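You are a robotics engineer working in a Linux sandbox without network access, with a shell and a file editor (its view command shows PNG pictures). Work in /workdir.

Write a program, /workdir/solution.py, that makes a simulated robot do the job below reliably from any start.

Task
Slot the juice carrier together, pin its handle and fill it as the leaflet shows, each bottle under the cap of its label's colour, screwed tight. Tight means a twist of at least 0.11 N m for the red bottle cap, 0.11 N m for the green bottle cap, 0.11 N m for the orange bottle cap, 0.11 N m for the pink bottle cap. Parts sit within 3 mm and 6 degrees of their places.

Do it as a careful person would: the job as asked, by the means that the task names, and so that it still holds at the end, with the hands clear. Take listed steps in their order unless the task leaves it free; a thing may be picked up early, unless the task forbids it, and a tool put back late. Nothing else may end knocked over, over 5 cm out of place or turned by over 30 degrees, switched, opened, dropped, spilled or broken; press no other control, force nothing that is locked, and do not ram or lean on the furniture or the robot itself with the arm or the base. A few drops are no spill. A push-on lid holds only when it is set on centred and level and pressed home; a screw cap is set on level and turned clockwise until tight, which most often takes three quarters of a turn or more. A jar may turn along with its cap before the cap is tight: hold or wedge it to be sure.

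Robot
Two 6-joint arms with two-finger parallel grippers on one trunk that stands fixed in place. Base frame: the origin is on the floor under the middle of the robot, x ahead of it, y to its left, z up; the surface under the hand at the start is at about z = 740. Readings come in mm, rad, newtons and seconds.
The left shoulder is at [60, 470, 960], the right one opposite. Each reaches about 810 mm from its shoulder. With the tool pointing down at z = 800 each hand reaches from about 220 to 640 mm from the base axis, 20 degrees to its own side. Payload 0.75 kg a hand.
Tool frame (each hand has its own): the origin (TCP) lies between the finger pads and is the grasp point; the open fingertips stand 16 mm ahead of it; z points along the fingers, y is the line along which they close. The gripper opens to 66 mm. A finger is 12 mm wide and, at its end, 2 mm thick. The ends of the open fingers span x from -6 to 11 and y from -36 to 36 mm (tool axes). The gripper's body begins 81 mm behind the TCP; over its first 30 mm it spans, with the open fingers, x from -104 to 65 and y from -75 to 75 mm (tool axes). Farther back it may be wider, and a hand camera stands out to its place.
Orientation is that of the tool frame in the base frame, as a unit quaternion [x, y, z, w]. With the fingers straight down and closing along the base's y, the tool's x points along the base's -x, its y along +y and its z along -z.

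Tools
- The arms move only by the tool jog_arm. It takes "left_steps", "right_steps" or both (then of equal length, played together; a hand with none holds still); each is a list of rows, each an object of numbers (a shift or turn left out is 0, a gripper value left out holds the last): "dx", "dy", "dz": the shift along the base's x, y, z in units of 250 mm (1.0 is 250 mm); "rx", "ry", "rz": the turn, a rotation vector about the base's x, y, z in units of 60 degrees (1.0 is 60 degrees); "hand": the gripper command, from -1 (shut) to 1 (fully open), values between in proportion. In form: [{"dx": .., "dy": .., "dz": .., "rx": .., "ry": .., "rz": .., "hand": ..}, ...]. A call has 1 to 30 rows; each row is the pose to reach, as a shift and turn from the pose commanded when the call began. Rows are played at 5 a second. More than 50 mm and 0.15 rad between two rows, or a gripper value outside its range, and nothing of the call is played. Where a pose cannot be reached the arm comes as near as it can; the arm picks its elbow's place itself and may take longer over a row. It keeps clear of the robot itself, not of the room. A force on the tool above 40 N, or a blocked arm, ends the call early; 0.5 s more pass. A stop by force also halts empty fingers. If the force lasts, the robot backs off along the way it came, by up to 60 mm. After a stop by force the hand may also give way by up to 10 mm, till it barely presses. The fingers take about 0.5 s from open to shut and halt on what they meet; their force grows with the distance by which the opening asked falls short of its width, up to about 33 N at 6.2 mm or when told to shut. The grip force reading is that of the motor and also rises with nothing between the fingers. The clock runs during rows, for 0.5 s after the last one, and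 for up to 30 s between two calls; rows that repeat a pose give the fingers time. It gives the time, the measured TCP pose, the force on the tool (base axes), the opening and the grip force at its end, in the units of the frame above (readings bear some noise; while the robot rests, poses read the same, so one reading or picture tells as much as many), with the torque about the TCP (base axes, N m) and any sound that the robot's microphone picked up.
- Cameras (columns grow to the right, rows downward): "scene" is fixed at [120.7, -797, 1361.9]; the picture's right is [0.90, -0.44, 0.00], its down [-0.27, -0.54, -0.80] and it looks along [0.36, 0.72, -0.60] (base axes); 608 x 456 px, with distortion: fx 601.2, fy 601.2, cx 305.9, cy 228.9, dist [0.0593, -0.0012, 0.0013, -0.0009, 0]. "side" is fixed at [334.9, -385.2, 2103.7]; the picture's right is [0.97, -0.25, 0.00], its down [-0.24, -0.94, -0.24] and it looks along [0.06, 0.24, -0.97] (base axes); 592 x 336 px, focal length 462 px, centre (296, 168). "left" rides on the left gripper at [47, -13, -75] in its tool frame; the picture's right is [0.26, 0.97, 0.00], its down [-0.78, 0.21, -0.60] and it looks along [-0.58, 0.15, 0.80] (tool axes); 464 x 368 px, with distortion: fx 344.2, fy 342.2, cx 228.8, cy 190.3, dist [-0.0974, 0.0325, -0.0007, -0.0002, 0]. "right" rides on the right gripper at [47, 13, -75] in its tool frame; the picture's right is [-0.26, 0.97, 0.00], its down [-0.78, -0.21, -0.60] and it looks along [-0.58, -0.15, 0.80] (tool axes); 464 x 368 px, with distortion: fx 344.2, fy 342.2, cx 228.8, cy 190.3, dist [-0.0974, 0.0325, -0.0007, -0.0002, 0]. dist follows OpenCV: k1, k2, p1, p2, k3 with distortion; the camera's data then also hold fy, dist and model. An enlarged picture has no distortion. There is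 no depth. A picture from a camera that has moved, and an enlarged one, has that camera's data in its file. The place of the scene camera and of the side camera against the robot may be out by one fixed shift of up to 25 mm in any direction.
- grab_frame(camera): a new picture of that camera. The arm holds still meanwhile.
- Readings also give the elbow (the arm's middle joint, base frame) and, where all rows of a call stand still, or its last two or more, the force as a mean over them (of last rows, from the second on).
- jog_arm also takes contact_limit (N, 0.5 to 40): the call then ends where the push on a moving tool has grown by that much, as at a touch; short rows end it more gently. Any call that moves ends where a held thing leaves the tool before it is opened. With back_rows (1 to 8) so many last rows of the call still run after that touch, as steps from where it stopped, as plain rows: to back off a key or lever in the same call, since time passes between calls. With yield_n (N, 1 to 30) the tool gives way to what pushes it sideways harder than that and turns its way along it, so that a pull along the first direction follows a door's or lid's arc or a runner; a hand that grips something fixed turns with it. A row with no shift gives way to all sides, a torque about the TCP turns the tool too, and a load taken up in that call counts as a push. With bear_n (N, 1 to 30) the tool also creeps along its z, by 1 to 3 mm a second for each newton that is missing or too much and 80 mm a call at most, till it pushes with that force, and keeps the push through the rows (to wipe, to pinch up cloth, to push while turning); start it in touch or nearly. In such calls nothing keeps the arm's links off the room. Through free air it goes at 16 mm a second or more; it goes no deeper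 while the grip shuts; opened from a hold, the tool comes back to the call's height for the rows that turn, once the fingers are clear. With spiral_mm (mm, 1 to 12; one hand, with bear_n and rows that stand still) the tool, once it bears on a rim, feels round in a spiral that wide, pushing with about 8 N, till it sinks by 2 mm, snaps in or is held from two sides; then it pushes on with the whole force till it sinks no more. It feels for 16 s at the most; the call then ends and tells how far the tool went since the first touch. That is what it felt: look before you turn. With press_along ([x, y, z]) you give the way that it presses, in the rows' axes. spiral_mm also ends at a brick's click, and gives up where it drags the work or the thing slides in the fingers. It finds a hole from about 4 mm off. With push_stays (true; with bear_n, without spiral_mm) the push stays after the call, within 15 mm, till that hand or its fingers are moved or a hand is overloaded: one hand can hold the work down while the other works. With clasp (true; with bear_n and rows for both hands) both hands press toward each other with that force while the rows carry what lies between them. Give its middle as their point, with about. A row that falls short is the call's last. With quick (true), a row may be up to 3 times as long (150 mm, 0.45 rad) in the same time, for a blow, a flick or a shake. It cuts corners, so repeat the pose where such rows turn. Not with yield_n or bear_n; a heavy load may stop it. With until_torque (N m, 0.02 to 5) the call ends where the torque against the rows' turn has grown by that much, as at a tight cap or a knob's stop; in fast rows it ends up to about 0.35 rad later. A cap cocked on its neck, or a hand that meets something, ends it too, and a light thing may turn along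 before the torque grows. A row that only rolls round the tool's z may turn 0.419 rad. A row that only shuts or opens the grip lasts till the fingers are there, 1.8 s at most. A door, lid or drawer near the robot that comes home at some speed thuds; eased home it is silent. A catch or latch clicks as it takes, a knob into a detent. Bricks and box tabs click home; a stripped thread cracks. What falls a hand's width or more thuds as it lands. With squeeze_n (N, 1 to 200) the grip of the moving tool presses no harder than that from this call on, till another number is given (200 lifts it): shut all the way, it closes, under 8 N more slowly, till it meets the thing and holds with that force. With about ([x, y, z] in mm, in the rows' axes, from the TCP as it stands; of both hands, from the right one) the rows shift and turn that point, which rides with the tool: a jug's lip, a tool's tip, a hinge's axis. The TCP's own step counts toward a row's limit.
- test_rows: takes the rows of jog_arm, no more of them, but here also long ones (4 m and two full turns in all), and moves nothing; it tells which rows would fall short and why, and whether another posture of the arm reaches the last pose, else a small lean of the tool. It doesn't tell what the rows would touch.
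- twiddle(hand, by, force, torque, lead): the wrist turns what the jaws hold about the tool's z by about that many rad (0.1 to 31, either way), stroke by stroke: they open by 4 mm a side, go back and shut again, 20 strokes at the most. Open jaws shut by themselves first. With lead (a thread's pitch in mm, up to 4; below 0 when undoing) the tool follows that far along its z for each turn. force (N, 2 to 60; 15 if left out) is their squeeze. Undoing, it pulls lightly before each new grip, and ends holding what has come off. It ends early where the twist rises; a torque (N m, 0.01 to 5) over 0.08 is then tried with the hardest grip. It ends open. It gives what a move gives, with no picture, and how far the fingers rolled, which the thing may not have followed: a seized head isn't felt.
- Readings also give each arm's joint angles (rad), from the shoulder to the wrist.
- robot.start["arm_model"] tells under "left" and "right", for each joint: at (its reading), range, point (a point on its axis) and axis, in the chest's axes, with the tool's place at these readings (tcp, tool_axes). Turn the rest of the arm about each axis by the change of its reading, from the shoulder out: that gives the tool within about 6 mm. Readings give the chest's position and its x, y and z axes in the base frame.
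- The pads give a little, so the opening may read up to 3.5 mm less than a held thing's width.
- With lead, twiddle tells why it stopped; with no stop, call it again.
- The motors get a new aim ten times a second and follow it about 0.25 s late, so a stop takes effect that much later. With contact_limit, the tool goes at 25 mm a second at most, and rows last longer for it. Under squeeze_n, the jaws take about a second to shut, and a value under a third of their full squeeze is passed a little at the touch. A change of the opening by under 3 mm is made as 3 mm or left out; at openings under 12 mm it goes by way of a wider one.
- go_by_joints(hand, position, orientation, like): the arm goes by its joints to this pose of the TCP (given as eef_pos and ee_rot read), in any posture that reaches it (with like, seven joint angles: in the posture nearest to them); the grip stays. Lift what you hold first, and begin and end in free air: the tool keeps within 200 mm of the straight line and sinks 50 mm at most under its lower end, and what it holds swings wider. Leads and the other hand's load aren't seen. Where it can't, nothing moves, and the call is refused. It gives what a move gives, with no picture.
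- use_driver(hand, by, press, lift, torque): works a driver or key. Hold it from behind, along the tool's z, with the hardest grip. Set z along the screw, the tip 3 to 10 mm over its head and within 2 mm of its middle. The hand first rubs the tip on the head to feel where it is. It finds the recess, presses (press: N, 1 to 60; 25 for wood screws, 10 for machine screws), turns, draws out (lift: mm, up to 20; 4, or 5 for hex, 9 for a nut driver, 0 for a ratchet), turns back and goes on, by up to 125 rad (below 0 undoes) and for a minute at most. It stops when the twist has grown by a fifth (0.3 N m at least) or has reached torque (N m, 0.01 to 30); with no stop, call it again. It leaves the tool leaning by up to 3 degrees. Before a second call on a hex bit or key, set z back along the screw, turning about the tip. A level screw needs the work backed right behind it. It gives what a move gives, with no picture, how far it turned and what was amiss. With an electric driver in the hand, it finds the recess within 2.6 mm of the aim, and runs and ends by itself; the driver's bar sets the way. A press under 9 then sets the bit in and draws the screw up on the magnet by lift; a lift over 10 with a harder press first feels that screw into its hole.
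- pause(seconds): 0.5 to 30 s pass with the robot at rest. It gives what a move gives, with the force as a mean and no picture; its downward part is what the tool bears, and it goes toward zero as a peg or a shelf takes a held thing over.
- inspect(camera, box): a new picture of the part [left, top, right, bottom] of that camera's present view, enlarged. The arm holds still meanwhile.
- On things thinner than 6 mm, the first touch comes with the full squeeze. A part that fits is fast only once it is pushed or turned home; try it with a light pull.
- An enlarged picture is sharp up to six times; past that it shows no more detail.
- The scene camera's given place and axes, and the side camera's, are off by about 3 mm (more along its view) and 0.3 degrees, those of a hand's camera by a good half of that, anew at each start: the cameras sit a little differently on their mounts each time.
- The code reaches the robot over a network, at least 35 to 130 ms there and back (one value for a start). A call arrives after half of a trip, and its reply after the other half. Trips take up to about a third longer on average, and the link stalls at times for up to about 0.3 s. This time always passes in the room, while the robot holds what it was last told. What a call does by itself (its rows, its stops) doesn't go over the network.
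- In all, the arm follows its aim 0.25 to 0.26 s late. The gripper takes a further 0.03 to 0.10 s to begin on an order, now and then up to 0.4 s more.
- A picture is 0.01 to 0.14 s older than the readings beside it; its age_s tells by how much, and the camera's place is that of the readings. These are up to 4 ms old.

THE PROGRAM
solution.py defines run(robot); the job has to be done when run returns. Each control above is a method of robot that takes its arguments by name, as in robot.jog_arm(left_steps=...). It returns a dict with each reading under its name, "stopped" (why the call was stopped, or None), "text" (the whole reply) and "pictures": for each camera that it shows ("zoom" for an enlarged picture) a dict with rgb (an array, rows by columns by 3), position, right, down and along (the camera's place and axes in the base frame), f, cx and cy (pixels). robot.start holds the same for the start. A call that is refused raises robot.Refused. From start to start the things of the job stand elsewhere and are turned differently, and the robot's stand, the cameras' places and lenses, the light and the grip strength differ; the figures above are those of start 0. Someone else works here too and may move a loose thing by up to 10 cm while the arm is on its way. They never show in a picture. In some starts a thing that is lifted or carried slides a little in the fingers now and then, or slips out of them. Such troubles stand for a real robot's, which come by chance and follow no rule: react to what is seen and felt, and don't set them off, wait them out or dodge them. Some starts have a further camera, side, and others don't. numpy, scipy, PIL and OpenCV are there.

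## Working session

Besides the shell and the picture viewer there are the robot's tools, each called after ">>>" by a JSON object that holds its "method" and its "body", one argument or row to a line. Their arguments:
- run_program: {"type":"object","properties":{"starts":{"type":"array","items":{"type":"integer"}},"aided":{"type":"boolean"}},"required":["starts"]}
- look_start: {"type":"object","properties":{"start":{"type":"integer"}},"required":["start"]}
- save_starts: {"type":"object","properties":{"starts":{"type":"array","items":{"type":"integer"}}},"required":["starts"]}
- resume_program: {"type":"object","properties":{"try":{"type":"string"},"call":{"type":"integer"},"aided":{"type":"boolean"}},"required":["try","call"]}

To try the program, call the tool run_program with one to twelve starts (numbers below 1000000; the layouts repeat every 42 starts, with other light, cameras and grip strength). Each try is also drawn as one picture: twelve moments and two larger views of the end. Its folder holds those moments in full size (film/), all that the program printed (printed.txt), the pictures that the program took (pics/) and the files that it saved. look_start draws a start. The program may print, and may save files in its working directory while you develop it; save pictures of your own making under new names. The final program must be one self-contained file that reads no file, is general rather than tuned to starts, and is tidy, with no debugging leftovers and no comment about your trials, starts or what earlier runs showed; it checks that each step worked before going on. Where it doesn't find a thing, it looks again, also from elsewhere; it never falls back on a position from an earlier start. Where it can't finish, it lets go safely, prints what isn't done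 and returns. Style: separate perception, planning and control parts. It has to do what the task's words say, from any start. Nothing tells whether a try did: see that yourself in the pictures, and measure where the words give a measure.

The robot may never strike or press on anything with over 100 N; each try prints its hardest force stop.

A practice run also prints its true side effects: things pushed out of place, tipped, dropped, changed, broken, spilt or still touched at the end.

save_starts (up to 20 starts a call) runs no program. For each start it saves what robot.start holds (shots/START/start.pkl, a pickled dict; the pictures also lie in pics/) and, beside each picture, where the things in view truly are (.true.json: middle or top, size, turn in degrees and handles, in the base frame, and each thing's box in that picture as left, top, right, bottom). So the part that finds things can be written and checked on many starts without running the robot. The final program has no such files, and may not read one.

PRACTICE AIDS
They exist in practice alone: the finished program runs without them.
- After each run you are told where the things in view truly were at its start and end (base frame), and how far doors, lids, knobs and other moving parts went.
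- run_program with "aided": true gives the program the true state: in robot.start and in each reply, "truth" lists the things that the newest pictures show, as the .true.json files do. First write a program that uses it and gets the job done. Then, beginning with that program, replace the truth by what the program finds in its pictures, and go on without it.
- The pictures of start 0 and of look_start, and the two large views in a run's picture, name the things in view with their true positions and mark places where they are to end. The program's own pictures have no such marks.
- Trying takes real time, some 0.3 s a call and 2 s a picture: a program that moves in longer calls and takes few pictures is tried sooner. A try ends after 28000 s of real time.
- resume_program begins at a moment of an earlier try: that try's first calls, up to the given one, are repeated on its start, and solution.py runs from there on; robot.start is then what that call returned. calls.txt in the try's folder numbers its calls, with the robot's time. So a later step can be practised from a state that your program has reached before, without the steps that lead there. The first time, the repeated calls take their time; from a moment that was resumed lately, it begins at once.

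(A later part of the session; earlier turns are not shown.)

View /workdir/v/a.png

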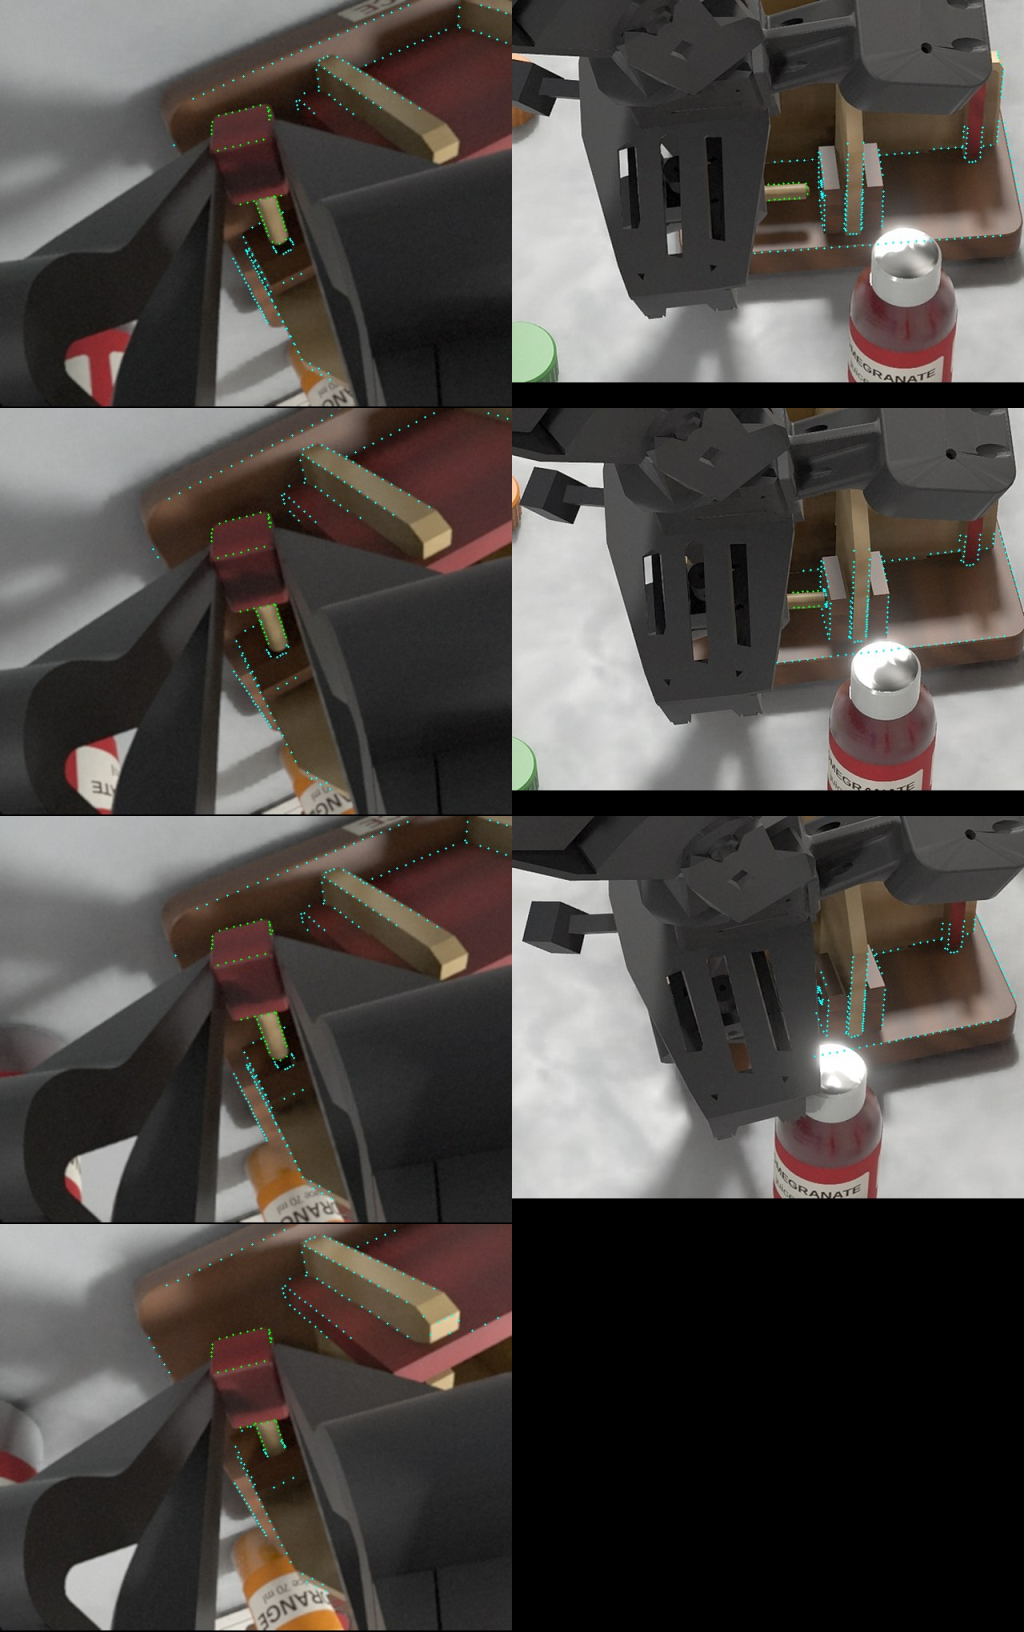

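```bash
cd /workdir && awk '/== step 11/,/TROUBLE 2/' runs/040_start53/log.txt | cut -c1-200 | head -48; awk '/== step 2 /,/== step 3/' runs/040_start53/log.txt | cut -c1-200 | head -14; grep -E "MISFIT handle" runs/040_start*/log.txt; grep -h "pin off" runs/03[57]*/log.txt runs/040*/log.txt | tr '\n' ' ' | sed 's/pin off//g'
```

```text
== step 11 pushing pin 2 home call 411 t 663.9 real 689 peak MB 432 now 317 cpu 105
plan pin None
plan pin (left 5.42 15.00 32 0 [])
#40 c417 sight pin left+scene m0.98/177 [1.2 -0.4 -0.4 | -0.1 -0.0 -0.8] sd [0.5 0.1 0.8] colour 1.00
close_in miss [ 0.   0.  -0.6]
width 0.00
TROUBLE 0 Missing('the pin is not where it should be') 423 (transfer) (take)
#41 c429 relocate floor scene+scene m0.00/0 [-2.0 -0.6 0.0 | 0.0 0.0 -0.1] sd [0. 0. 0.] sure 0.96
#42 c431 relocate pin scene+scene sure 0.00
#43 c434 relocate pin left sure 0.00
#44 c438 relocate pin right sure 0.00
#45 c442 relocate pin left sure 0.00
#46 c447 relocate pin right sure 0.00
#47 c457 relocate pin left+left+left sure 0.33
#48 c468 relocate pin right+right+right m0.00/0 [171.1 -657.9 0.0 | 0.0 0.0 81.2] sd [0. 0. 0.] sure 0.50
plan pin (right 1.59 10.00 32 0 [])
#49 c473 sight pin right+scene m0.38/167 [-3.9 -2.9 0.3 | 0.0 -0.0 -0.4] sd [0.5 0.2 0.8] colour 0.72
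#50 c476 relocate pin scene+scene m0.00/0 [-25.5 0.5 0.0 | 0.0 0.0 14.4] sd [0. 0. 0.] sure 0.48
plan pin (right 1.53 10.00 32 0 [])
#51 c480 sight pin right+scene m0.34/146 [21.6 -9.1 -0.4 | 0.0 0.0 -9.9] sd [0.7 0.2 0.8] colour 0.72
#52 c483 relocate pin scene+scene m0.00/0 [2.7 -0.8 0.0 | 0.0 0.0 -12.8] sd [0. 0. 0.] sure 0.50
plan pin (right 1.56 10.00 32 0 [])
#53 c487 sight pin right+scene m0.41/158 [19.5 -2.6 -0.0 | 0.0 -0.0 7.6] sd [0.6 0.2 0.8] colour 0.72
#54 c490 relocate pin scene+scene m0.00/0 [0.3 -0.4 0.0 | 0.0 0.0 -0.4] sd [0. 0. 0.] sure 0.49
plan pin (right 1.57 10.00 32 0 [])
#55 c494 sight pin right+scene m0.39/166 [22.0 -4.1 0.1 | 0.0 -0.0 1.2] sd [0.6 0.2 0.8] colour 0.43
#56 c497 relocate pin scene+scene m0.00/0 [17.2 -1.1 0.0 | 0.0 0.0 123.3] sd [0. 0. 0.] sure 0.52
plan pin (right 1.67 10.00 32 0 [])
#57 c502 sight pin right+scene m0.31/144 [-4.5 -4.0 -0.5 | -0.0 -0.0 -1.9] sd [0.5 0.2 0.9] colour 0.23
#58 c506 relocate pin scene+scene m0.00/0 [-0.3 0.0 0.0 | 0.0 0.0 1.7] sd [0. 0. 0.] sure 0.52
plan pin (right 1.65 10.00 32 0 [])
#59 c511 sight pin right+scene m0.39/143 [-4.3 -5.2 -0.3 | -0.0 -0.0 -0.7] sd [0.5 0.2 0.9] colour 0.23
#60 c515 relocate pin scene+scene m0.00/0 [0.1 -0.0 0.0 | 0.0 0.0 -2.6] sd [0. 0. 0.] sure 0.53
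plan pin (right 1.69 10.00 32 0 [])
#61 c520 sight pin right+scene m0.42/144 [-4.3 -4.3 -0.2 | 0.0 0.0 -0.7] sd [0.5 0.2 0.9] colour 0.23
#62 c524 relocate pin scene+scene m0.00/0 [0.0 -0.0 0.0 | 0.0 0.0 -0.1] sd [0. 0. 0.] sure 0.55
TROUBLE 1 Trouble('no way was found to move the pin') 524 (bring) (transfer)
#63 c526 relocate floor scene+scene m0.00/0 [-0.0 -0.1 0.0 | 0.0 0.0 0.0] sd [0. 0. 0.] sure 0.97
plan pin (right 1.69 10.00 32 0 [])
#64 c532 sight pin right+scene m0.30/144 [-4.3 -5.1 -0.2 | -0.0 0.0 0.5] sd [0.5 0.2 0.9] colour 0.23
#65 c536 relocate pin scene+scene m0.00/0 [0.0 -0.1 0.0 | 0.0 0.0 1.0] sd [0. 0. 0.] sure 0.55
plan pin (right 1.67 10.00 32 0 [])
#66 c541 sight pin right+scene m0.42/144 [-4.4 -5.0 -0.2 | 0.0 -0.0 -0.3] sd [0.5 0.2 0.9] colour 0.23
#67 c545 relocate pin scene+scene m0.00/0 [-0.1 -0.0 0.0 | 0.0 0.0 -0.1] sd [0. 0. 0.] sure 0.52
plan pin (right 1.67 10.00 32 0 [])
#68 c550 sight pin right+scene m0.35/144 [-4.3 -4.2 -0.4 | 0.0 -0.0 -1.6] sd [0.5 0.2 0.9] colour 0.23
#69 c554 relocate pin scene+scene m0.00/0 [-1.0 0.2 0.0 | 0.0 0.0 53.3] sd [0. 0. 0.] sure 0.51
plan pin (right 1.58 10.00 32 0 [])
== step 2 slotting in board 1 (cross) call 58 t 94.9 real 191 peak MB 341 now 313 cpu 43
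plan cross (left 0.73 0.00 22 0.00 [])
#2 c63 sight cross left+scene m0.97/249 [0.3 0.0 1.1 | -0.0 0.1 0.1] sd [0.3 0.1 0.5] colour 1
close_in miss [ 0.3  0.3 -0.2]
width 5.00
   !c72 jog_arm stopped in row 5 (left hand): the held thing left the tool; the commanded pose is now the measured one ['stopped in row 5 (left hand): the held thing left the tool; the commanded pose 
TROUBLE 0 Missing('the cross is not where it should be') 72 (follow) (send)
resumed 156.40 [-0.6  0.8  0.3]
#3 c76 relocate floor scene+scene m0.00/0 [-0.8 -0.5 0.0 | 0.0 0.0 0.0] sd [0. 0. 0.] sure 0.98
#4 c78 relocate cross scene+scene m0.00/0 [26.7 -0.8 -1.3 | -1.1 -8.6 0.6] sd [0. 0. 0.] sure 0.85
plan cross (left 0.78 10.00 22 0.00 [])
#5 c83 sight cross left+scene m0.97/264 [4.0 0.2 8.9 | 1.0 -4.3 -1.0] sd [0.6 0.1 0.5] colour 1
close_in miss [-0.3  0.5  1. ]
width 5.00
runs/040_start46/log.txt:MISFIT handle [0.0 -0.2 -0.3 | -0.2 -0.0 0.1]
runs/040_start48/log.txt:MISFIT handle [0.1 -0.3 0.1 | -0.1 -0.2 -0.0]
runs/040_start50/log.txt:MISFIT handle [0.5 0.1 0.2 | 0.1 -0.2 -0.1]
runs/040_start52/log.txt:MISFIT handle [0.1 -0.2 -0.1 | -0.0 -0.2 -0.0]
runs/040_start53/log.txt:MISFIT handle [-0.0 -0.2 -1.2 | -0.2 0.2 -0.0]
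runs/040_start60/log.txt:MISFIT handle [-0.3 -0.3 -0.3 | 0.0 -0.1 -0.0]
runs/040_start61/log.txt:MISFIT handle [-0.1 -0.0 -0.4 | -0.1 -0.1 0.0]
 [-0.7 -0.  -0.1]  [-1.5  0.1 -0.4]  [-1.8 -0.   0.7]  [-2.4  0.1 -0.4]  [ 2.  -0.3 -0.2]  [-0.4  0.5 -0.7]  [-2.1 -0.3 -0.1]  [-4.6  1.3  0.9]  [-0.1 -0.4  0.1]  [-4.4  1.3 -0.7]  [-1.5 -0.3  0.1]  [-1.8  1.1 -0. ]  [-1.3  0.2 -0.3]  [-2.9  0.2  0.5]  [-1.8 -0.7 -0.9]  [-1.6  0.1 -0.5]  [-0.1 -0.1 -1.1]  [-2.8  0.5 -0.8]  [-0.3  0.4  0.5]  [-1.5 -0.1  0.7]  [-5.   0.3 -2.1]  [-1.5  0.4  0.3]  [-1.  -0.2 -0.5]  [-2.4 -0.1 -0. ]  [-2.7  0.6 -0.7]  [-1.2 -0.9 -0. ]  [-13.    2.7  -2.2]  [-7.8  1.8 -0.8]  [-6.3  1.1  0. ]  [-8.   1.4  0.6]  [-7.6  1.5  1. ] 
```

```bash
cd /workdir && awk '/== step 21/,/TROUBLE 4/' runs/040_start52/log.txt | cut -c1-210 | head -70
```

```text
== step 21 screwing the red cap on call 1487 t 2271.7 real 2216 peak MB 463 now 325 cpu 170
plan red cap None
plan red cap (right 4.14 28.00 46 0 [])
#128 c1491 sight red cap right m0.95/65 [-0.3 1.1 0.2 | -0.1 0.1 0.0] sd [0.5 0.4 0.6] colour 0.99
close_in miss [ 2.4 -0.   1.6]
width 29.60
#129 c1505 load red cap right m1.00/50 [-0.3 0.5 0.2 | -0.5 0.6 0.0] sd [0.6 0.2 0.4]
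   adv 0.84 0.11 [ 0.4 -0.3  0. ]
   adv 0 0.09 [ 0.6 -0.1  0. ]
plan red cap (left 2.88 28.00 46 0.00 [])
#130 c1521 sight red cap left+scene m0.90/124 [0.7 -0.8 0.3 | 0.1 0.1 -0.0] sd [0.2 0.2 0.7] colour 1.00
close_in miss [ 0.3 -0.6 -0.1]
width 29.20
again 0.91 0.50 0.93 0.93 [0.1 0.3 1.3 | -0.7 -0.9 0.0]
#131 c1533 load red cap left+scene m0.91/69 [0.1 0.3 1.2 | -0.8 -1.2 0.0] sd [0.3 0.3 0.7] m0.93/14 [4.5 -0.6 -0.0 | -0.2 -0.1 0.0] sd [1.4 1.3 1.2]
again 0.93 0.00 1.00 0.60 [1.9 0.0 1.3 | 0.2 -11.0 0.0]
#132 c1535 load red cap left m1.00/38 [1.9 0.0 1.3 | 0.2 -11.0 0.0] sd [0.3 0.3 0.6] m0.60/8 [-19.6 -22.2 -0.0 | -0.2 -0.1 0.0] sd [1.7 1.2 1.2]
   adv 7.80 8.35 [-0.7 -1.2  0. ]
   adv 4.80 6.80 [-0.3 -1.3  0. ]
   adv 1.80 6.72 [ 0.4 -2.6  0. ]
#133 c1546 load red cap left+scene m0.88/60 [-0.8 -0.0 -0.3 | -0.0 4.9 -0.0] sd [0.3 0.2 0.6] m0.73/39 [-0.4 2.7 0.1 | 0.2 -0.8 -0.0] sd [0.6 0.7 1.2]
   adv 8.25 10.86 [-1.3 -0.6 -0. ]
   adv 3 11.14 [ 0.3 -4.5  0.1]
again 0.98 0.00 0.98 1.00 [-0.9 0.1 -0.3 | 0.0 4.6 -0.0]
#134 c1554 load red cap left+scene m0.98/57 [-0.7 0.2 0.2 | -0.1 4.2 -0.0] sd [0.3 0.3 0.6] m1.00/34 [-5.3 -1.3 0.0 | -0.6 -0.4 -0.0] sd [0.7 1.1 1.2]
   adv 9.31 8.89 [-0.6  1.3 -0. ]
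   adv 3 3.30 [-0.  -0.4  0. ]
   adv 0 0.08 [-0.3 -1.3  0. ]
#135 c1570 seat red cap left+scene m0.52/67 [9.0 -0.2 -3.4 | 0.2 0.3 0.2] sd [0.4 0.3 0.4] m0.88/686 [0.6 -0.7 0.3 | -0.2 0.1 0.2] sd [0.1 0.1 0.1]
cap at [24.4 -7.4 -1.3] 0.48 strokes left 2.77 22.00 40.00
  TRUE view | off [-1.5 -3. ] byaw -136.00 0 cap z 814.00 0 yaw 142.00 rel -82.00
TROUBLE 0 Trouble('the fingers met something on their way in') 1576 (run_down) (close_in)
#136 c1579 relocate floor scene+scene m0.00/0 [-0.4 1.6 0.0 | 0.0 0.0 -0.1] sd [0. 0. 0.] sure 0.93
#137 c1583 seat red cap left+scene m0.43/98 [-8.8 -2.7 3.8 | 0.5 0.2 0.0] sd [0.4 0.2 0.3] m0.90/618 [0.3 -1.6 0.4 | -0.1 0.1 0.0] sd [0.1 0.2 0.1]
cap at [ 23.1 -15.2   1.9] 0.51 strokes left 5.42 34.00 20.00
  TRUE view | off [-1.5 -3. ] byaw -136.00 0 cap z 814.00 0 yaw 142.00 rel -82.00
TROUBLE 1 Trouble('the fingers met something on their way in') 1590 (run_down) (close_in)
#138 c1593 relocate floor scene+scene m0.00/0 [-0.3 1.3 0.0 | 0.0 0.0 0.0] sd [0. 0. 0.] sure 0.93
#139 c1597 seat red cap left+scene m0.51/73 [5.6 -1.4 -1.7 | -1.6 -1.2 0.0] sd [0.5 0.2 0.4] m0.89/703 [0.2 -1.6 0.4 | -0.4 0.1 0.0] sd [0.1 0.1 0.1]
cap at [26.1 -9.7 -0.4] 2.30 strokes left 2.84 22.00 40.00
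  TRUE view | off [-1.5 -3. ] byaw -136.00 0 cap z 814.00 0 yaw 142.00 rel -82.00
TROUBLE 2 Trouble('the fingers met something on their way in') 1602 (run_down) (close_in)
#140 c1605 relocate floor scene+scene m0.00/0 [-0.3 1.8 0.0 | 0.0 0.0 -0.0] sd [0. 0. 0.] sure 0.94
#141 c1609 seat red cap left+scene m0.32/100 [-8.6 -9.5 4.2 | -1.0 2.4 -0.0] sd [0.4 0.3 0.3] m0.90/610 [0.0 -1.6 0.7 | -0.3 0.2 -0.0] sd [0.1 0.2 0.1]
TROUBLE 3 Missing('the red cap is not where it should be') 1609 (view_cap) (seating)
#142 c1614 relocate floor scene+scene m0.00/0 [0.0 1.5 0.0 | 0.0 0.0 0.1] sd [0. 0. 0.] sure 0.93
#143 c1616 relocate red cap scene+scene sure 0.00
#144 c1618 relocate red cap right sure 0.00
#145 c1621 relocate red cap left sure 0.00
#146 c1625 relocate red cap right sure 0.00
#147 c1629 relocate red cap left sure 0.00
#148 c1637 relocate red cap left+left+left sure 0.00
#149 c1648 relocate red cap right+right+right sure 0.22
#150 c1652 seat red cap left m0.82/65 [-7.5 -3.7 -1.5 | 1.1 0.5 0.1] sd [0.8 0.3 0.6] m0.93/214 [0.4 -1.7 0.6 | -0.4 0.2 0.2] sd [0.2 0.3 0.2]
cap at [ 0.7 -1.9  0.1] 1.07 strokes left 4.48 34.00 30.00
  TRUE view | off [-1.5 -3. ] byaw -136.00 0 cap z 814.00 0 yaw 142.00 rel -82.00
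close_in miss [0.1 2.2 1.6]
TROUBLE 4 Trouble('the fingers missed the cap') 1662 (run_down) (grip_cap)
```

```bash
cd /workdir && python - <<'EOF'
import cv2,numpy as np
def g(s,k):
    i=cv2.imread('runs/040_start%d/d%03d.jpg'%(s,k));return np.pad(i,((0,0),(0,1280-min(1280,i.shape[1])),(0,0)))[:,:1280]
cv2.imwrite('v/a.png',cv2.resize(np.vstack([np.hstack([g(52,131),g(52,134)]),np.hstack([g(52,135),g(53,40)]),np.hstack([g(53,42),g(53,49)])]),None,fx=.62,fy=.62,interpolation=cv2.INTER_AREA))
EOF
grep -hE "load .* cap" runs/040*/log.txt runs/037*/log.txt | awk '{print $(NF-0)}' >/dev/null; grep -hE "load .* cap" runs/040*/log.txt runs/037*/log.txt | grep -oE "\] m[0-9.]+/[0-9]+ \[[^|]*" | sed 's/\] m//' | tr '\n' ';'
```

```text
0.82/145 [-1.3 -1.1 1.6 ;0.71/113 [0.1 0.8 1.9 ;0.93/99 [-2.4 1.0 2.4 ;0.89/63 [-0.7 -0.2 1.8 ;0.78/139 [-0.8 -2.2 2.1 ;0.89/82 [-0.9 0.4 1.7 ;0.84/152 [-2.1 2.6 2.7 ;0.81/136 [0.0 0.3 2.7 ;0.81/143 [-0.8 0.2 1.4 ;0.84/83 [0.1 0.2 1.8 ;0.81/147 [0.8 0.4 2.2 ;0.79/95 [-0.0 -0.2 2.2 ;0.85/108 [-0.8 -1.1 2.3 ;0.72/65 [0.6 0.3 0.9 ;0.72/79 [-0.9 -1.3 0.9 ;0.76/65 [0.4 -0.5 0.3 ;0.73/68 [-1.3 0.9 1.2 ;0.89/66 [-0.8 -0.1 0.6 ;0.86/60 [0.6 -0.4 -0.4 ;0.86/53 [0.5 -0.4 0.1 ;0.87/49 [0.3 -0.0 -0.4 ;0.85/98 [-0.1 -1.0 0.2 ;0.87/86 [-0.2 -0.6 0.2 ;0.90/89 [0.1 0.1 -0.2 ;0.87/85 [0.3 0.2 -0.2 ;0.87/79 [-0.3 0.9 0.5 ;0.89/122 [-1.1 0.4 1.9 ;0.87/113 [-0.1 -0.1 1.6 ;0.72/67 [-1.9 0.8 1.0 ;0.74/63 [-0.5 -0.4 0.3 ;1.00/71 [-3.5 -0.0 2.4 ;0.85/72 [-0.7 0.5 1.4 ;0.93/14 [4.5 -0.6 -0.0 ;0.60/8 [-19.6 -22.2 -0.0 ;0.73/39 [-0.4 2.7 0.1 ;1.00/34 [-5.3 -1.3 0.0 ;0.97/97 [-2.6 2.3 1.7 ;0.92/84 [-0.2 -0.2 1.8 ;0.90/99 [-3.2 2.9 1.8 ;0.87/82 [0.2 -0.1 2.1 ;0.86/139 [-0.8 0.6 0.7 ;0.84/140 [-3.3 0.7 1.7 ;0.83/147 [-0.3 -0.3 1.7 ;0.73/140 [2.6 -0.7 1.1 ;0.83/132 [-1.8 1.8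 2.0 ;0.88/126 [-1.2 -0.3 2.4 ;0.86/122 [0.2 -0.7 2.0 ;0.81/92 [0.4 0.4 2.8 ;0.83/84 [-0.5 -0.3 2.1 ;0.70/136 [-2.3 -0.8 1.1 ;0.77/130 [-0.1 0.7 0.8 ;0.67/133 [-0.3 -1.6 1.6 ;0.77/129 [-0.5 -0.1 1.6 ;
```

View /workdir/v/a.png

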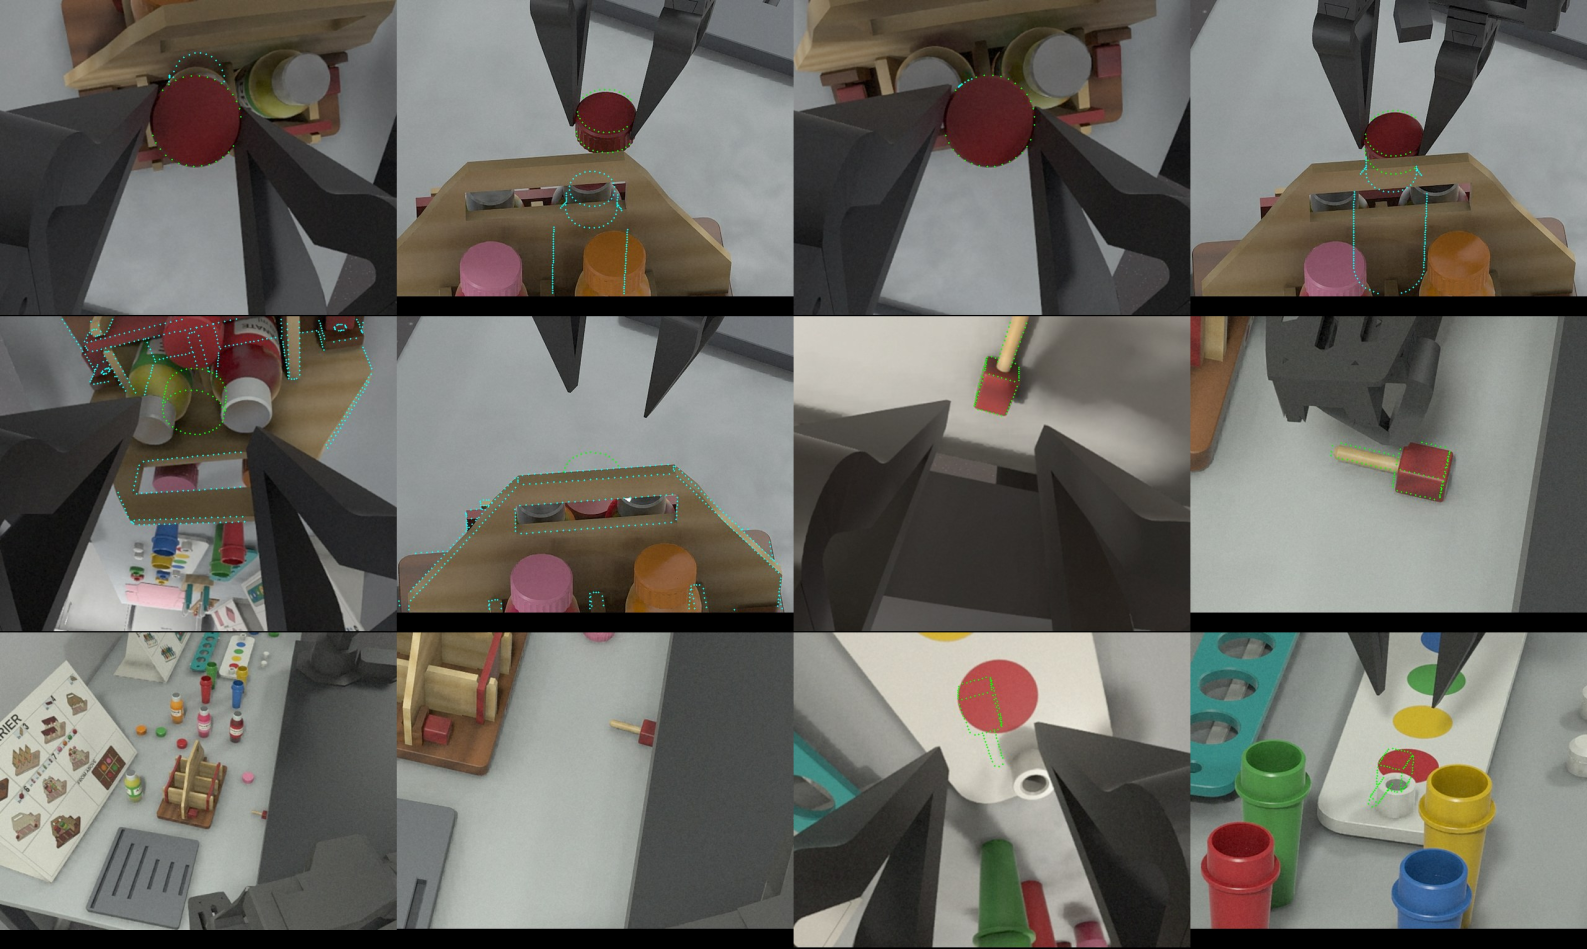

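```bash
cd /workdir && awk '/== step 17/,/== step 19/' runs/040_start52/log.txt | grep -E "cap at|wring|TRUE|TROUB|nudge" | sed -E 's/stopped in row ([0-9]+) \((left|right) hand\): the /row\1 /; s/ +/ /g' | awk '/wring/{w=$0;next}{print substr(w,7,95), substr($0,6,120);w=""}' | head -64
```

```text
 t [-1.6 2.3 4.1] 1.00 strokes right 2.76 28.00 50.00
  view | off [1.2 3.2] byaw 163.00 0 cap z 853.00 0 yaw -12.00 rel -175.00
 t [0.6 3.5 0. ] 1.17 strokes right 2.88 28.00 45.00
  view | off [-1. 3.3] byaw 87.00 0 cap z 849.00 0 yaw 114.00 rel 27.00
 t [ 0.7 2.8 -0.2] 0.02 strokes right 2.74 28.00 40.00
  view | off [-1. 3.3] byaw 87.00 0 cap z 849.00 0 yaw 114.00 rel 27.00
  miss [-0. -0.5 -0.1] by [4.1 1.1]
  top 18.0 841.2 rock 0.8 | off [3. 4.1] byaw 87.00 0 cap z 849.00 0 yaw 114.00 rel 27.00
 840.86 -0.08 -0.28 None drawn 7.57 [ 4.6 -7.8 -0.5] [ 7.2 6. 16.8]  top 16.0 841.2 rock 0.8 | off [3.9 4.5] byaw 81.00 0 cap z 849.00 0 yaw 104.00 rel 23.00
 840.54 -0.07 -0.25 None drawn 10.32 [ 7.7 -10.8 -1.2] [ 7.7 4.4 17.3]  top 16.0 841.6 rock 2.0 | off [3.9 4.5] byaw 80.00 0 cap z 849.00 0 yaw 103.00 rel 23.00
 841.21 -0.04 0.03 None drawn 1.71 [ 1.6 -1.7 1. ] [10.3 12.1 14.5]  top 16.0 841.2 rock 3.2 | off [3.9 4.5] byaw 79.00 0 cap z 849.00 0 yaw 101.00 rel 22.00
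 839.93 0.03 -0.15 None drawn 10.51 [ 8.3 -11. -2. ] [ 7.8 4.7 16.9]  top 16.0 841.9 rock 3.5 | off [3.9 4.5] byaw 78.00 0 cap z 849.00 0 yaw 100.00 rel 22.00
 841.51 0.02 0.11 None drawn 1.26 [ 1.6 -1.3 1.7] [ 9.5 11.4 15.4]  top 16.0 840.6 rock 4.0 | off [3.9 4.5] byaw 76.00 0 cap z 849.00 0 yaw 99.00 rel 23.00
 841.61 -0.01 0.07 None drawn 2.71 [ 1.4 -2.7 -0.1] [ 9.4 11.1 15.5]  top 16.0 842.1 rock 4.0 | off [3. 4.1] byaw 75.00 0 cap z 849.00 0 yaw 98.00 rel 23.00
 839.87 0.03 -0.14 None drawn 11.04 [ 8.4 -11.6 -2.5] [ 8.7 6.3 16.2]  top 16.0 842.3 rock 4.0 | off [3. 4.1] byaw 74.00 0 cap z 849.00 0 yaw 97.00 rel 23.00
 841.30 0.02 0.22 None drawn 0.35 [ 1.5 -0.4 1.5] [ 8.7 11.8 16.1]  top 16.0 840.8 rock 4.0 | off [2.6 5. ] byaw 73.00 0 cap z 849.00 0 yaw 96.00 rel 23.00
 839.83 -0.01 -0.18 None drawn 10.80 [ 8.6 -11.3 -2.1] [ 8.6 4.9 17.2]  top 16.0 842.0 rock 4.0 | off [3. 4.1] byaw 72.00 0 cap z 849.00 0 yaw 95.00 rel 23.00
 841.47 -0.07 -0.01 None drawn 0.38 [ 0.1 -0.4 1.7] [ 9.5 12.8 15.5]  top 16.0 840.5 rock 4.0 | off [3. 4.1] byaw 70.00 0 cap z 849.00 0 yaw 93.00 rel 23.00
 840.11 -0.02 -0.21 None drawn 10.12 [ 8. -10.6 -2. ] [ 8.2 5.3 15.8]  top 16.0 842.0 rock 4.0 | off [2.6 5. ] byaw 69.00 0 cap z 849.00 0 yaw 92.00 rel 23.00
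 841.18 -0.04 0.04 None drawn 0.96 [ 1.8 -1. 1. ] [ 9.6 10.8 15. ]  top 16.0 840.8 rock 4.0 | off [3. 4.1] byaw 66.00 0 cap z 849.00 0 yaw 89.00 rel 23.00
 839.56 0.03 -0.10 None drawn 13.04 [ 8.3 -13.5 -3. ] [ 3.4 0.6 16.5]  top 16.0 841.9 rock 4.0 | off [3.4 3.2] byaw 64.00 0 cap z 849.00 0 yaw 86.00 rel 22.00
 LE 0 Trouble('the orange cap does not get tight') 1036 (tighten_cap) (tighten)
 t [-3.7 3.4 -0.1] 0.01 strokes right 2.81 28.00 40.00
  view | off [3.4 3.2] byaw 64.00 0 cap z 849.00 0 yaw 86.00 rel 22.00
  miss [ 0.5 -0.7 0. ] by [-0.1 -0.1]
 840.85 0.03 -0.23 None drawn 4.27 [ 3.1 -4.5 -0.9] [ 6.1 5.4 24.9]  top 18.0 841.4 rock 0.8 | off [4.3 3.6] byaw 51.00 0 cap z 849.00 0 yaw 68.00 rel 17.00
 840.70 0.04 0.11 None drawn -0.05 [ 1.6 0. -0.4] [10.6 11.7 22.4]  top 18.0 841.6 rock 1.7 | off [3.9 4.5] byaw 36.00 0 cap z 849.00 0 yaw 50.00 rel 14.00
 841.11 -0.04 0.01 None drawn 0.02 [ 0.5 -0. -0.1] [ 9.4 11.8 22.5]  top 18.0 841.4 rock 1.6 | off [3. 4.1] byaw 23.00 0 cap z 849.00 0 yaw 37.00 rel 14.00
 840.96 -0.04 0.03 None drawn 0.45 [ 1.1 -0.5 -0.4] [10.1 12.4 21.9]  top 18.0 841.8 rock 1.6 | off [3.9 4.5] byaw 8.00 0 cap z 849.00 0 yaw 22.00 rel 14.00
 840.89 -0.04 0.03 None drawn -1.19 [-0.3 1.2 -0.4] [ 9.7 11.1 21.5]  top 18.0 841.7 rock 1.7 | off [4.8 4.9] byaw 1.00 0 cap z 849.00 0 yaw 15.00 rel 14.00
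 840.87 -0.03 0.03 None drawn -0.99 [ 0.6 1. -0.7] [ 9.3 10.7 22.4]  top 18.0 841.6 rock 1.5 | off [3.9 4.5] byaw -6.00 0 cap z 849.00 0 yaw 8.00 rel 14.00
 841.04 0.02 0.10 None drawn -1.03 [-1.6 1.1 -0.2] [ 9.3 13.3 21.5]  top 18.0 841.6 rock 1.3 | off [4.3 3.6] byaw -11.00 0 cap z 849.00 0 yaw 3.00 rel 14.00
  top 18.0 841.7 rock 1.1 | off [4.8 2.7] byaw -11.00 0 cap z 849.00 0 yaw 3.00 rel 14.00
 840.71 0.03 -0.16 None drawn 8.25 [ 4.3 -8.5 -1.1] [ 5.9 5.6 16.8]  top 16.0 841.7 rock 1.1 | off [4.8 2.7] byaw -14.00 0 cap z 849.00 0 yaw 0.00 rel 14.00
 841.36 0.03 0.06 None drawn 1.97 [ 0.6 -2. 0.1] [ 8.9 10. 17.1]  top 16.0 841.4 rock 2.3 | off [4.3 3.6] byaw -22.00 0 cap z 849.00 0 yaw -8.00 rel 14.00
 840.17 -0.00 -0.18 None drawn 11.65 [ 7.9 -12.2 -1.6] [ 8.3 6. 16.2]  top 16.0 842.1 rock 2.7 | off [4.3 3.6] byaw -23.00 0 cap z 849.00 0 yaw -9.00 rel 14.00
 839.78 -0.04 -0.19 None drawn 10.38 [ 7.3 -10.9 -0.8] [ 7.7 6.3 17. ]  top 16.0 840.9 rock 3.9 | off [4.3 3.6] byaw -24.00 0 cap z 849.00 0 yaw -10.00 rel 14.00
 840.08 -0.01 -0.14 None drawn 9.08 [ 7.1 -9.5 -0.4] [ 8.6 5. 16. ]  top 16.0 840.5 rock 4.0 | off [4.3 3.6] byaw -25.00 0 cap z 849.00 0 yaw -11.00 rel 14.00
 839.93 -0.00 -0.15 None drawn 10.64 [ 9.1 -11.2 -0.9] [ 8. 4.3 16.2]  top 16.0 840.8 rock 4.0 | off [4.8 3.1] byaw -26.00 0 cap z 849.00 0 yaw -12.00 rel 14.00
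 LE 1 Trouble('the orange cap does not get tight') 1194 (tighten_cap) (tighten)
 t [-4.1 3.8 0. ] 0.02 strokes right 2.84 28.00 40.00
  view | off [4.8 3.1] byaw -26.00 0 cap z 849.00 0 yaw -12.00 rel 14.00
  miss [-0.4 -0.7 0.9] by [-0.7 0.1]
 840.78 -0.00 0.23 None drawn 2.13 [ 1.8 -2.2 -0.6] [ 8.1 9.1 21.9]  top 18.0 841.4 rock 0.8 | off [4.7 0.8] byaw -50.00 0 cap z 849.00 0 yaw -37.00 rel 13.00
 840.95 -0.00 0.01 None drawn 2.56 [ 1.1 -2.6 -0.5] [ 9.8 11. 22.3]  top 18.0 841.5 rock 1.2 | off [4.8 3.1] byaw -76.00 0 cap z 849.00 0 yaw -62.00 rel 14.00
  top 18.0 841.7 rock 1.7 | off [4.8 3.1] byaw -76.00 0 cap z 849.00 0 yaw -63.00 rel 13.00
 840.71 0.04 -0.16 None drawn 6.11 [ 4.2 -6.4 -1.3] [ 7.9 5.9 17.5]  top 16.0 841.7 rock 1.7 | off [4.4 4. ] byaw -80.00 0 cap z 849.00 0 yaw -66.00 rel 14.00
 841.28 -0.00 0.11 None drawn -1.16 [-2.1 1.2 0.7] [ 9.6 11.9 15.7]  top 16.0 841.4 rock 2.9 | off [4.4 4. ] byaw -82.00 0 cap z 849.00 0 yaw -68.00 rel 14.00
 841.15 0.01 0.08 None drawn -0.17 [-1.2 0.2 0.5] [ 9.7 12.8 18.1]  top 16.0 842.0 rock 2.7 | off [3.5 3.6] byaw -85.00 0 cap z 849.00 0 yaw -71.00 rel 14.00
 841.27 -0.01 0.07 None drawn 2.31 [-0.3 -2.3 0.3] [ 9.9 10.8 16. ]  top 16.0 841.9 rock 2.7 | off [3.9 2.7] byaw -89.00 0 cap z 849.00 0 yaw -76.00 rel 13.00
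 841.12 0.01 0.04 None drawn 5.39 [ 3.5 -5.5 -0.2] [ 7.4 8.5 14.7]  top 16.0 842.0 rock 3.1 | off [4.8 3.1] byaw -100.00 0 cap z 849.00 0 yaw -87.00 rel 13.00
 841.41 -0.03 0.06 None drawn 1.99 [-2.6 -1.9 0.9] [ 8.8 12.6 16.6]  top 16.0 841.8 rock 4.0 | off [5.8 3.5] byaw -103.00 0 cap z 849.00 0 yaw -89.00 rel 14.00
```

```bash
cd /workdir && grep -E "^== step (9|11|29|30)|MISFIT pin|^roll|squeezed|AUDIT" runs/040_start48/log.txt | sed -E 's/AUDIT.*(locking p[^|]*\| locking p[^|]*).*/AUDIT \1/' | cut -c1-110; grep -E "MISFIT pin" runs/040*/log.txt runs/037*/log.txt | awk -F'|' '{split($2,a," "); if (a[1]>25||a[1]<-25) print $0}'
```

```text
== step 9 pushing pin 1 home call 342 t 455.7 real 536 peak MB 403 now 322 cpu 90
MISFIT pin [-14.0 0.1 0.7 | -16.9 1.1 -0.7]
squeezed 46.20
squeezed 42.20 3.70 [0.1 0.1 0.5]
MISFIT pin [-0.7 -0.4 -0.4 | -15.2 -0.4 -0.4]
roll [-0.9 -0.7 -0.5 | -13.5 -1.8 0.0]
MISFIT pin [-3.2 -0.1 -0.2 | -2.4 -0.4 0.2]
roll [-2.8 0.3 -0.5 | 2.9 -0.6 -0.2]
MISFIT pin [-0.7 -0.1 0.0 | 2.1 -1.2 0.3]
== step 11 pushing pin 2 home call 441 t 620.0 real 683 peak MB 428 now 331 cpu 115
MISFIT pin [-14.3 -0.2 -0.5 | 14.7 -0.1 0.6]
squeezed 46.20
squeezed 42.20 3.70 [0.9 0.3 1.7]
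MISFIT pin [-1.0 -0.6 -0.5 | 14.3 -1.0 0.4]
roll [-0.9 -0.5 -0.7 | 14.4 -2.1 0.2]
MISFIT pin [-0.9 -0.2 -0.9 | 2.7 -1.1 0.1]
AUDIT locking p [-0.7 -1.4  0.8] y-1 t2 | locking p [ 0.  -0.3  0.8] y1 t15
MISFIT pink bottle [-1.1 -1.3 1.1 | -0.3 0.1 0.0]
AUDIT locking p [ 0.1 -0.9  0.8] y2 t15 | locking p [-0.4 -2.6  0.8] y2 t15 
== step 29 setting the pins right call 1748 t 2541.9 real 2620 peak MB 428 now 331 cpu 195
MISFIT pin [-2.2 -0.2 -0.2 | 20.8 -0.6 0.7]
roll [-0.7 -0.1 -0.5 | 16.7 -0.5 0.5]
MISFIT pin [-1.2 -0.3 -0.1 | -16.1 -0.9 0.3]
roll [-1.0 -0.5 -0.2 | -14.8 -1.3 0.4]
MISFIT pin [-0.2 -0.2 -0.1 | -6.4 -0.7 0.1]
roll [-0.2 -0.0 -0.5 | -2.8 -1.2 -0.1]
MISFIT pin [-2.6 0.0 0.0 | -1.7 -0.4 0.1]
squeezed 42.20 3.70 [ 0.1  0.5 -0.9]
MISFIT pin [-0.6 0.5 -0.3 | -1.5 -0.3 0.1]
MISFIT pin [-1.5 -0.3 -1.1 | 12.5 -1.6 0.6]
roll [-1.4 0.3 -1.1 | 16.3 -2.5 0.5]
MISFIT pin [-1.1 -0.5 -0.0 | 2.7 -0.3 0.3]
MISFIT pin [-0.0 0.5 -0.4 | -4.5 -0.1 -0.1]
roll [-0.6 0.3 -0.6 | -2.0 -0.9 -0.2]
MISFIT pin [-0.6 -0.3 -0.1 | -7.6 -0.4 0.1]
roll [-0.4 -0.1 -0.4 | -3.4 -1.3 0.0]
MISFIT pin [-2.5 -0.5 -0.1 | 6.2 -0.5 0.3]
roll [-2.1 -0.0 -0.7 | 3.0 -0.6 0.0]
MISFIT pin [-1.7 -0.5 -0.0 | 0.5 -0.5 -0.1]
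MISFIT pin [-0.5 -0.4 -0.2 | -3.2 -0.6 0.7]
== step 30 checking the bottles call 1908 t 2779.2 real 2791 peak MB 428 now 331 cpu 205
AUDIT locking p [ 0.4 -1.   0.8] y1 t2 | locking p [ 0.3 -0.7  0.8] y-30 t94 
runs/040_start61/log.txt:MISFIT pin [-1.2 -0.5 -0.2 | -35.1 -0.8 -0.3]
```

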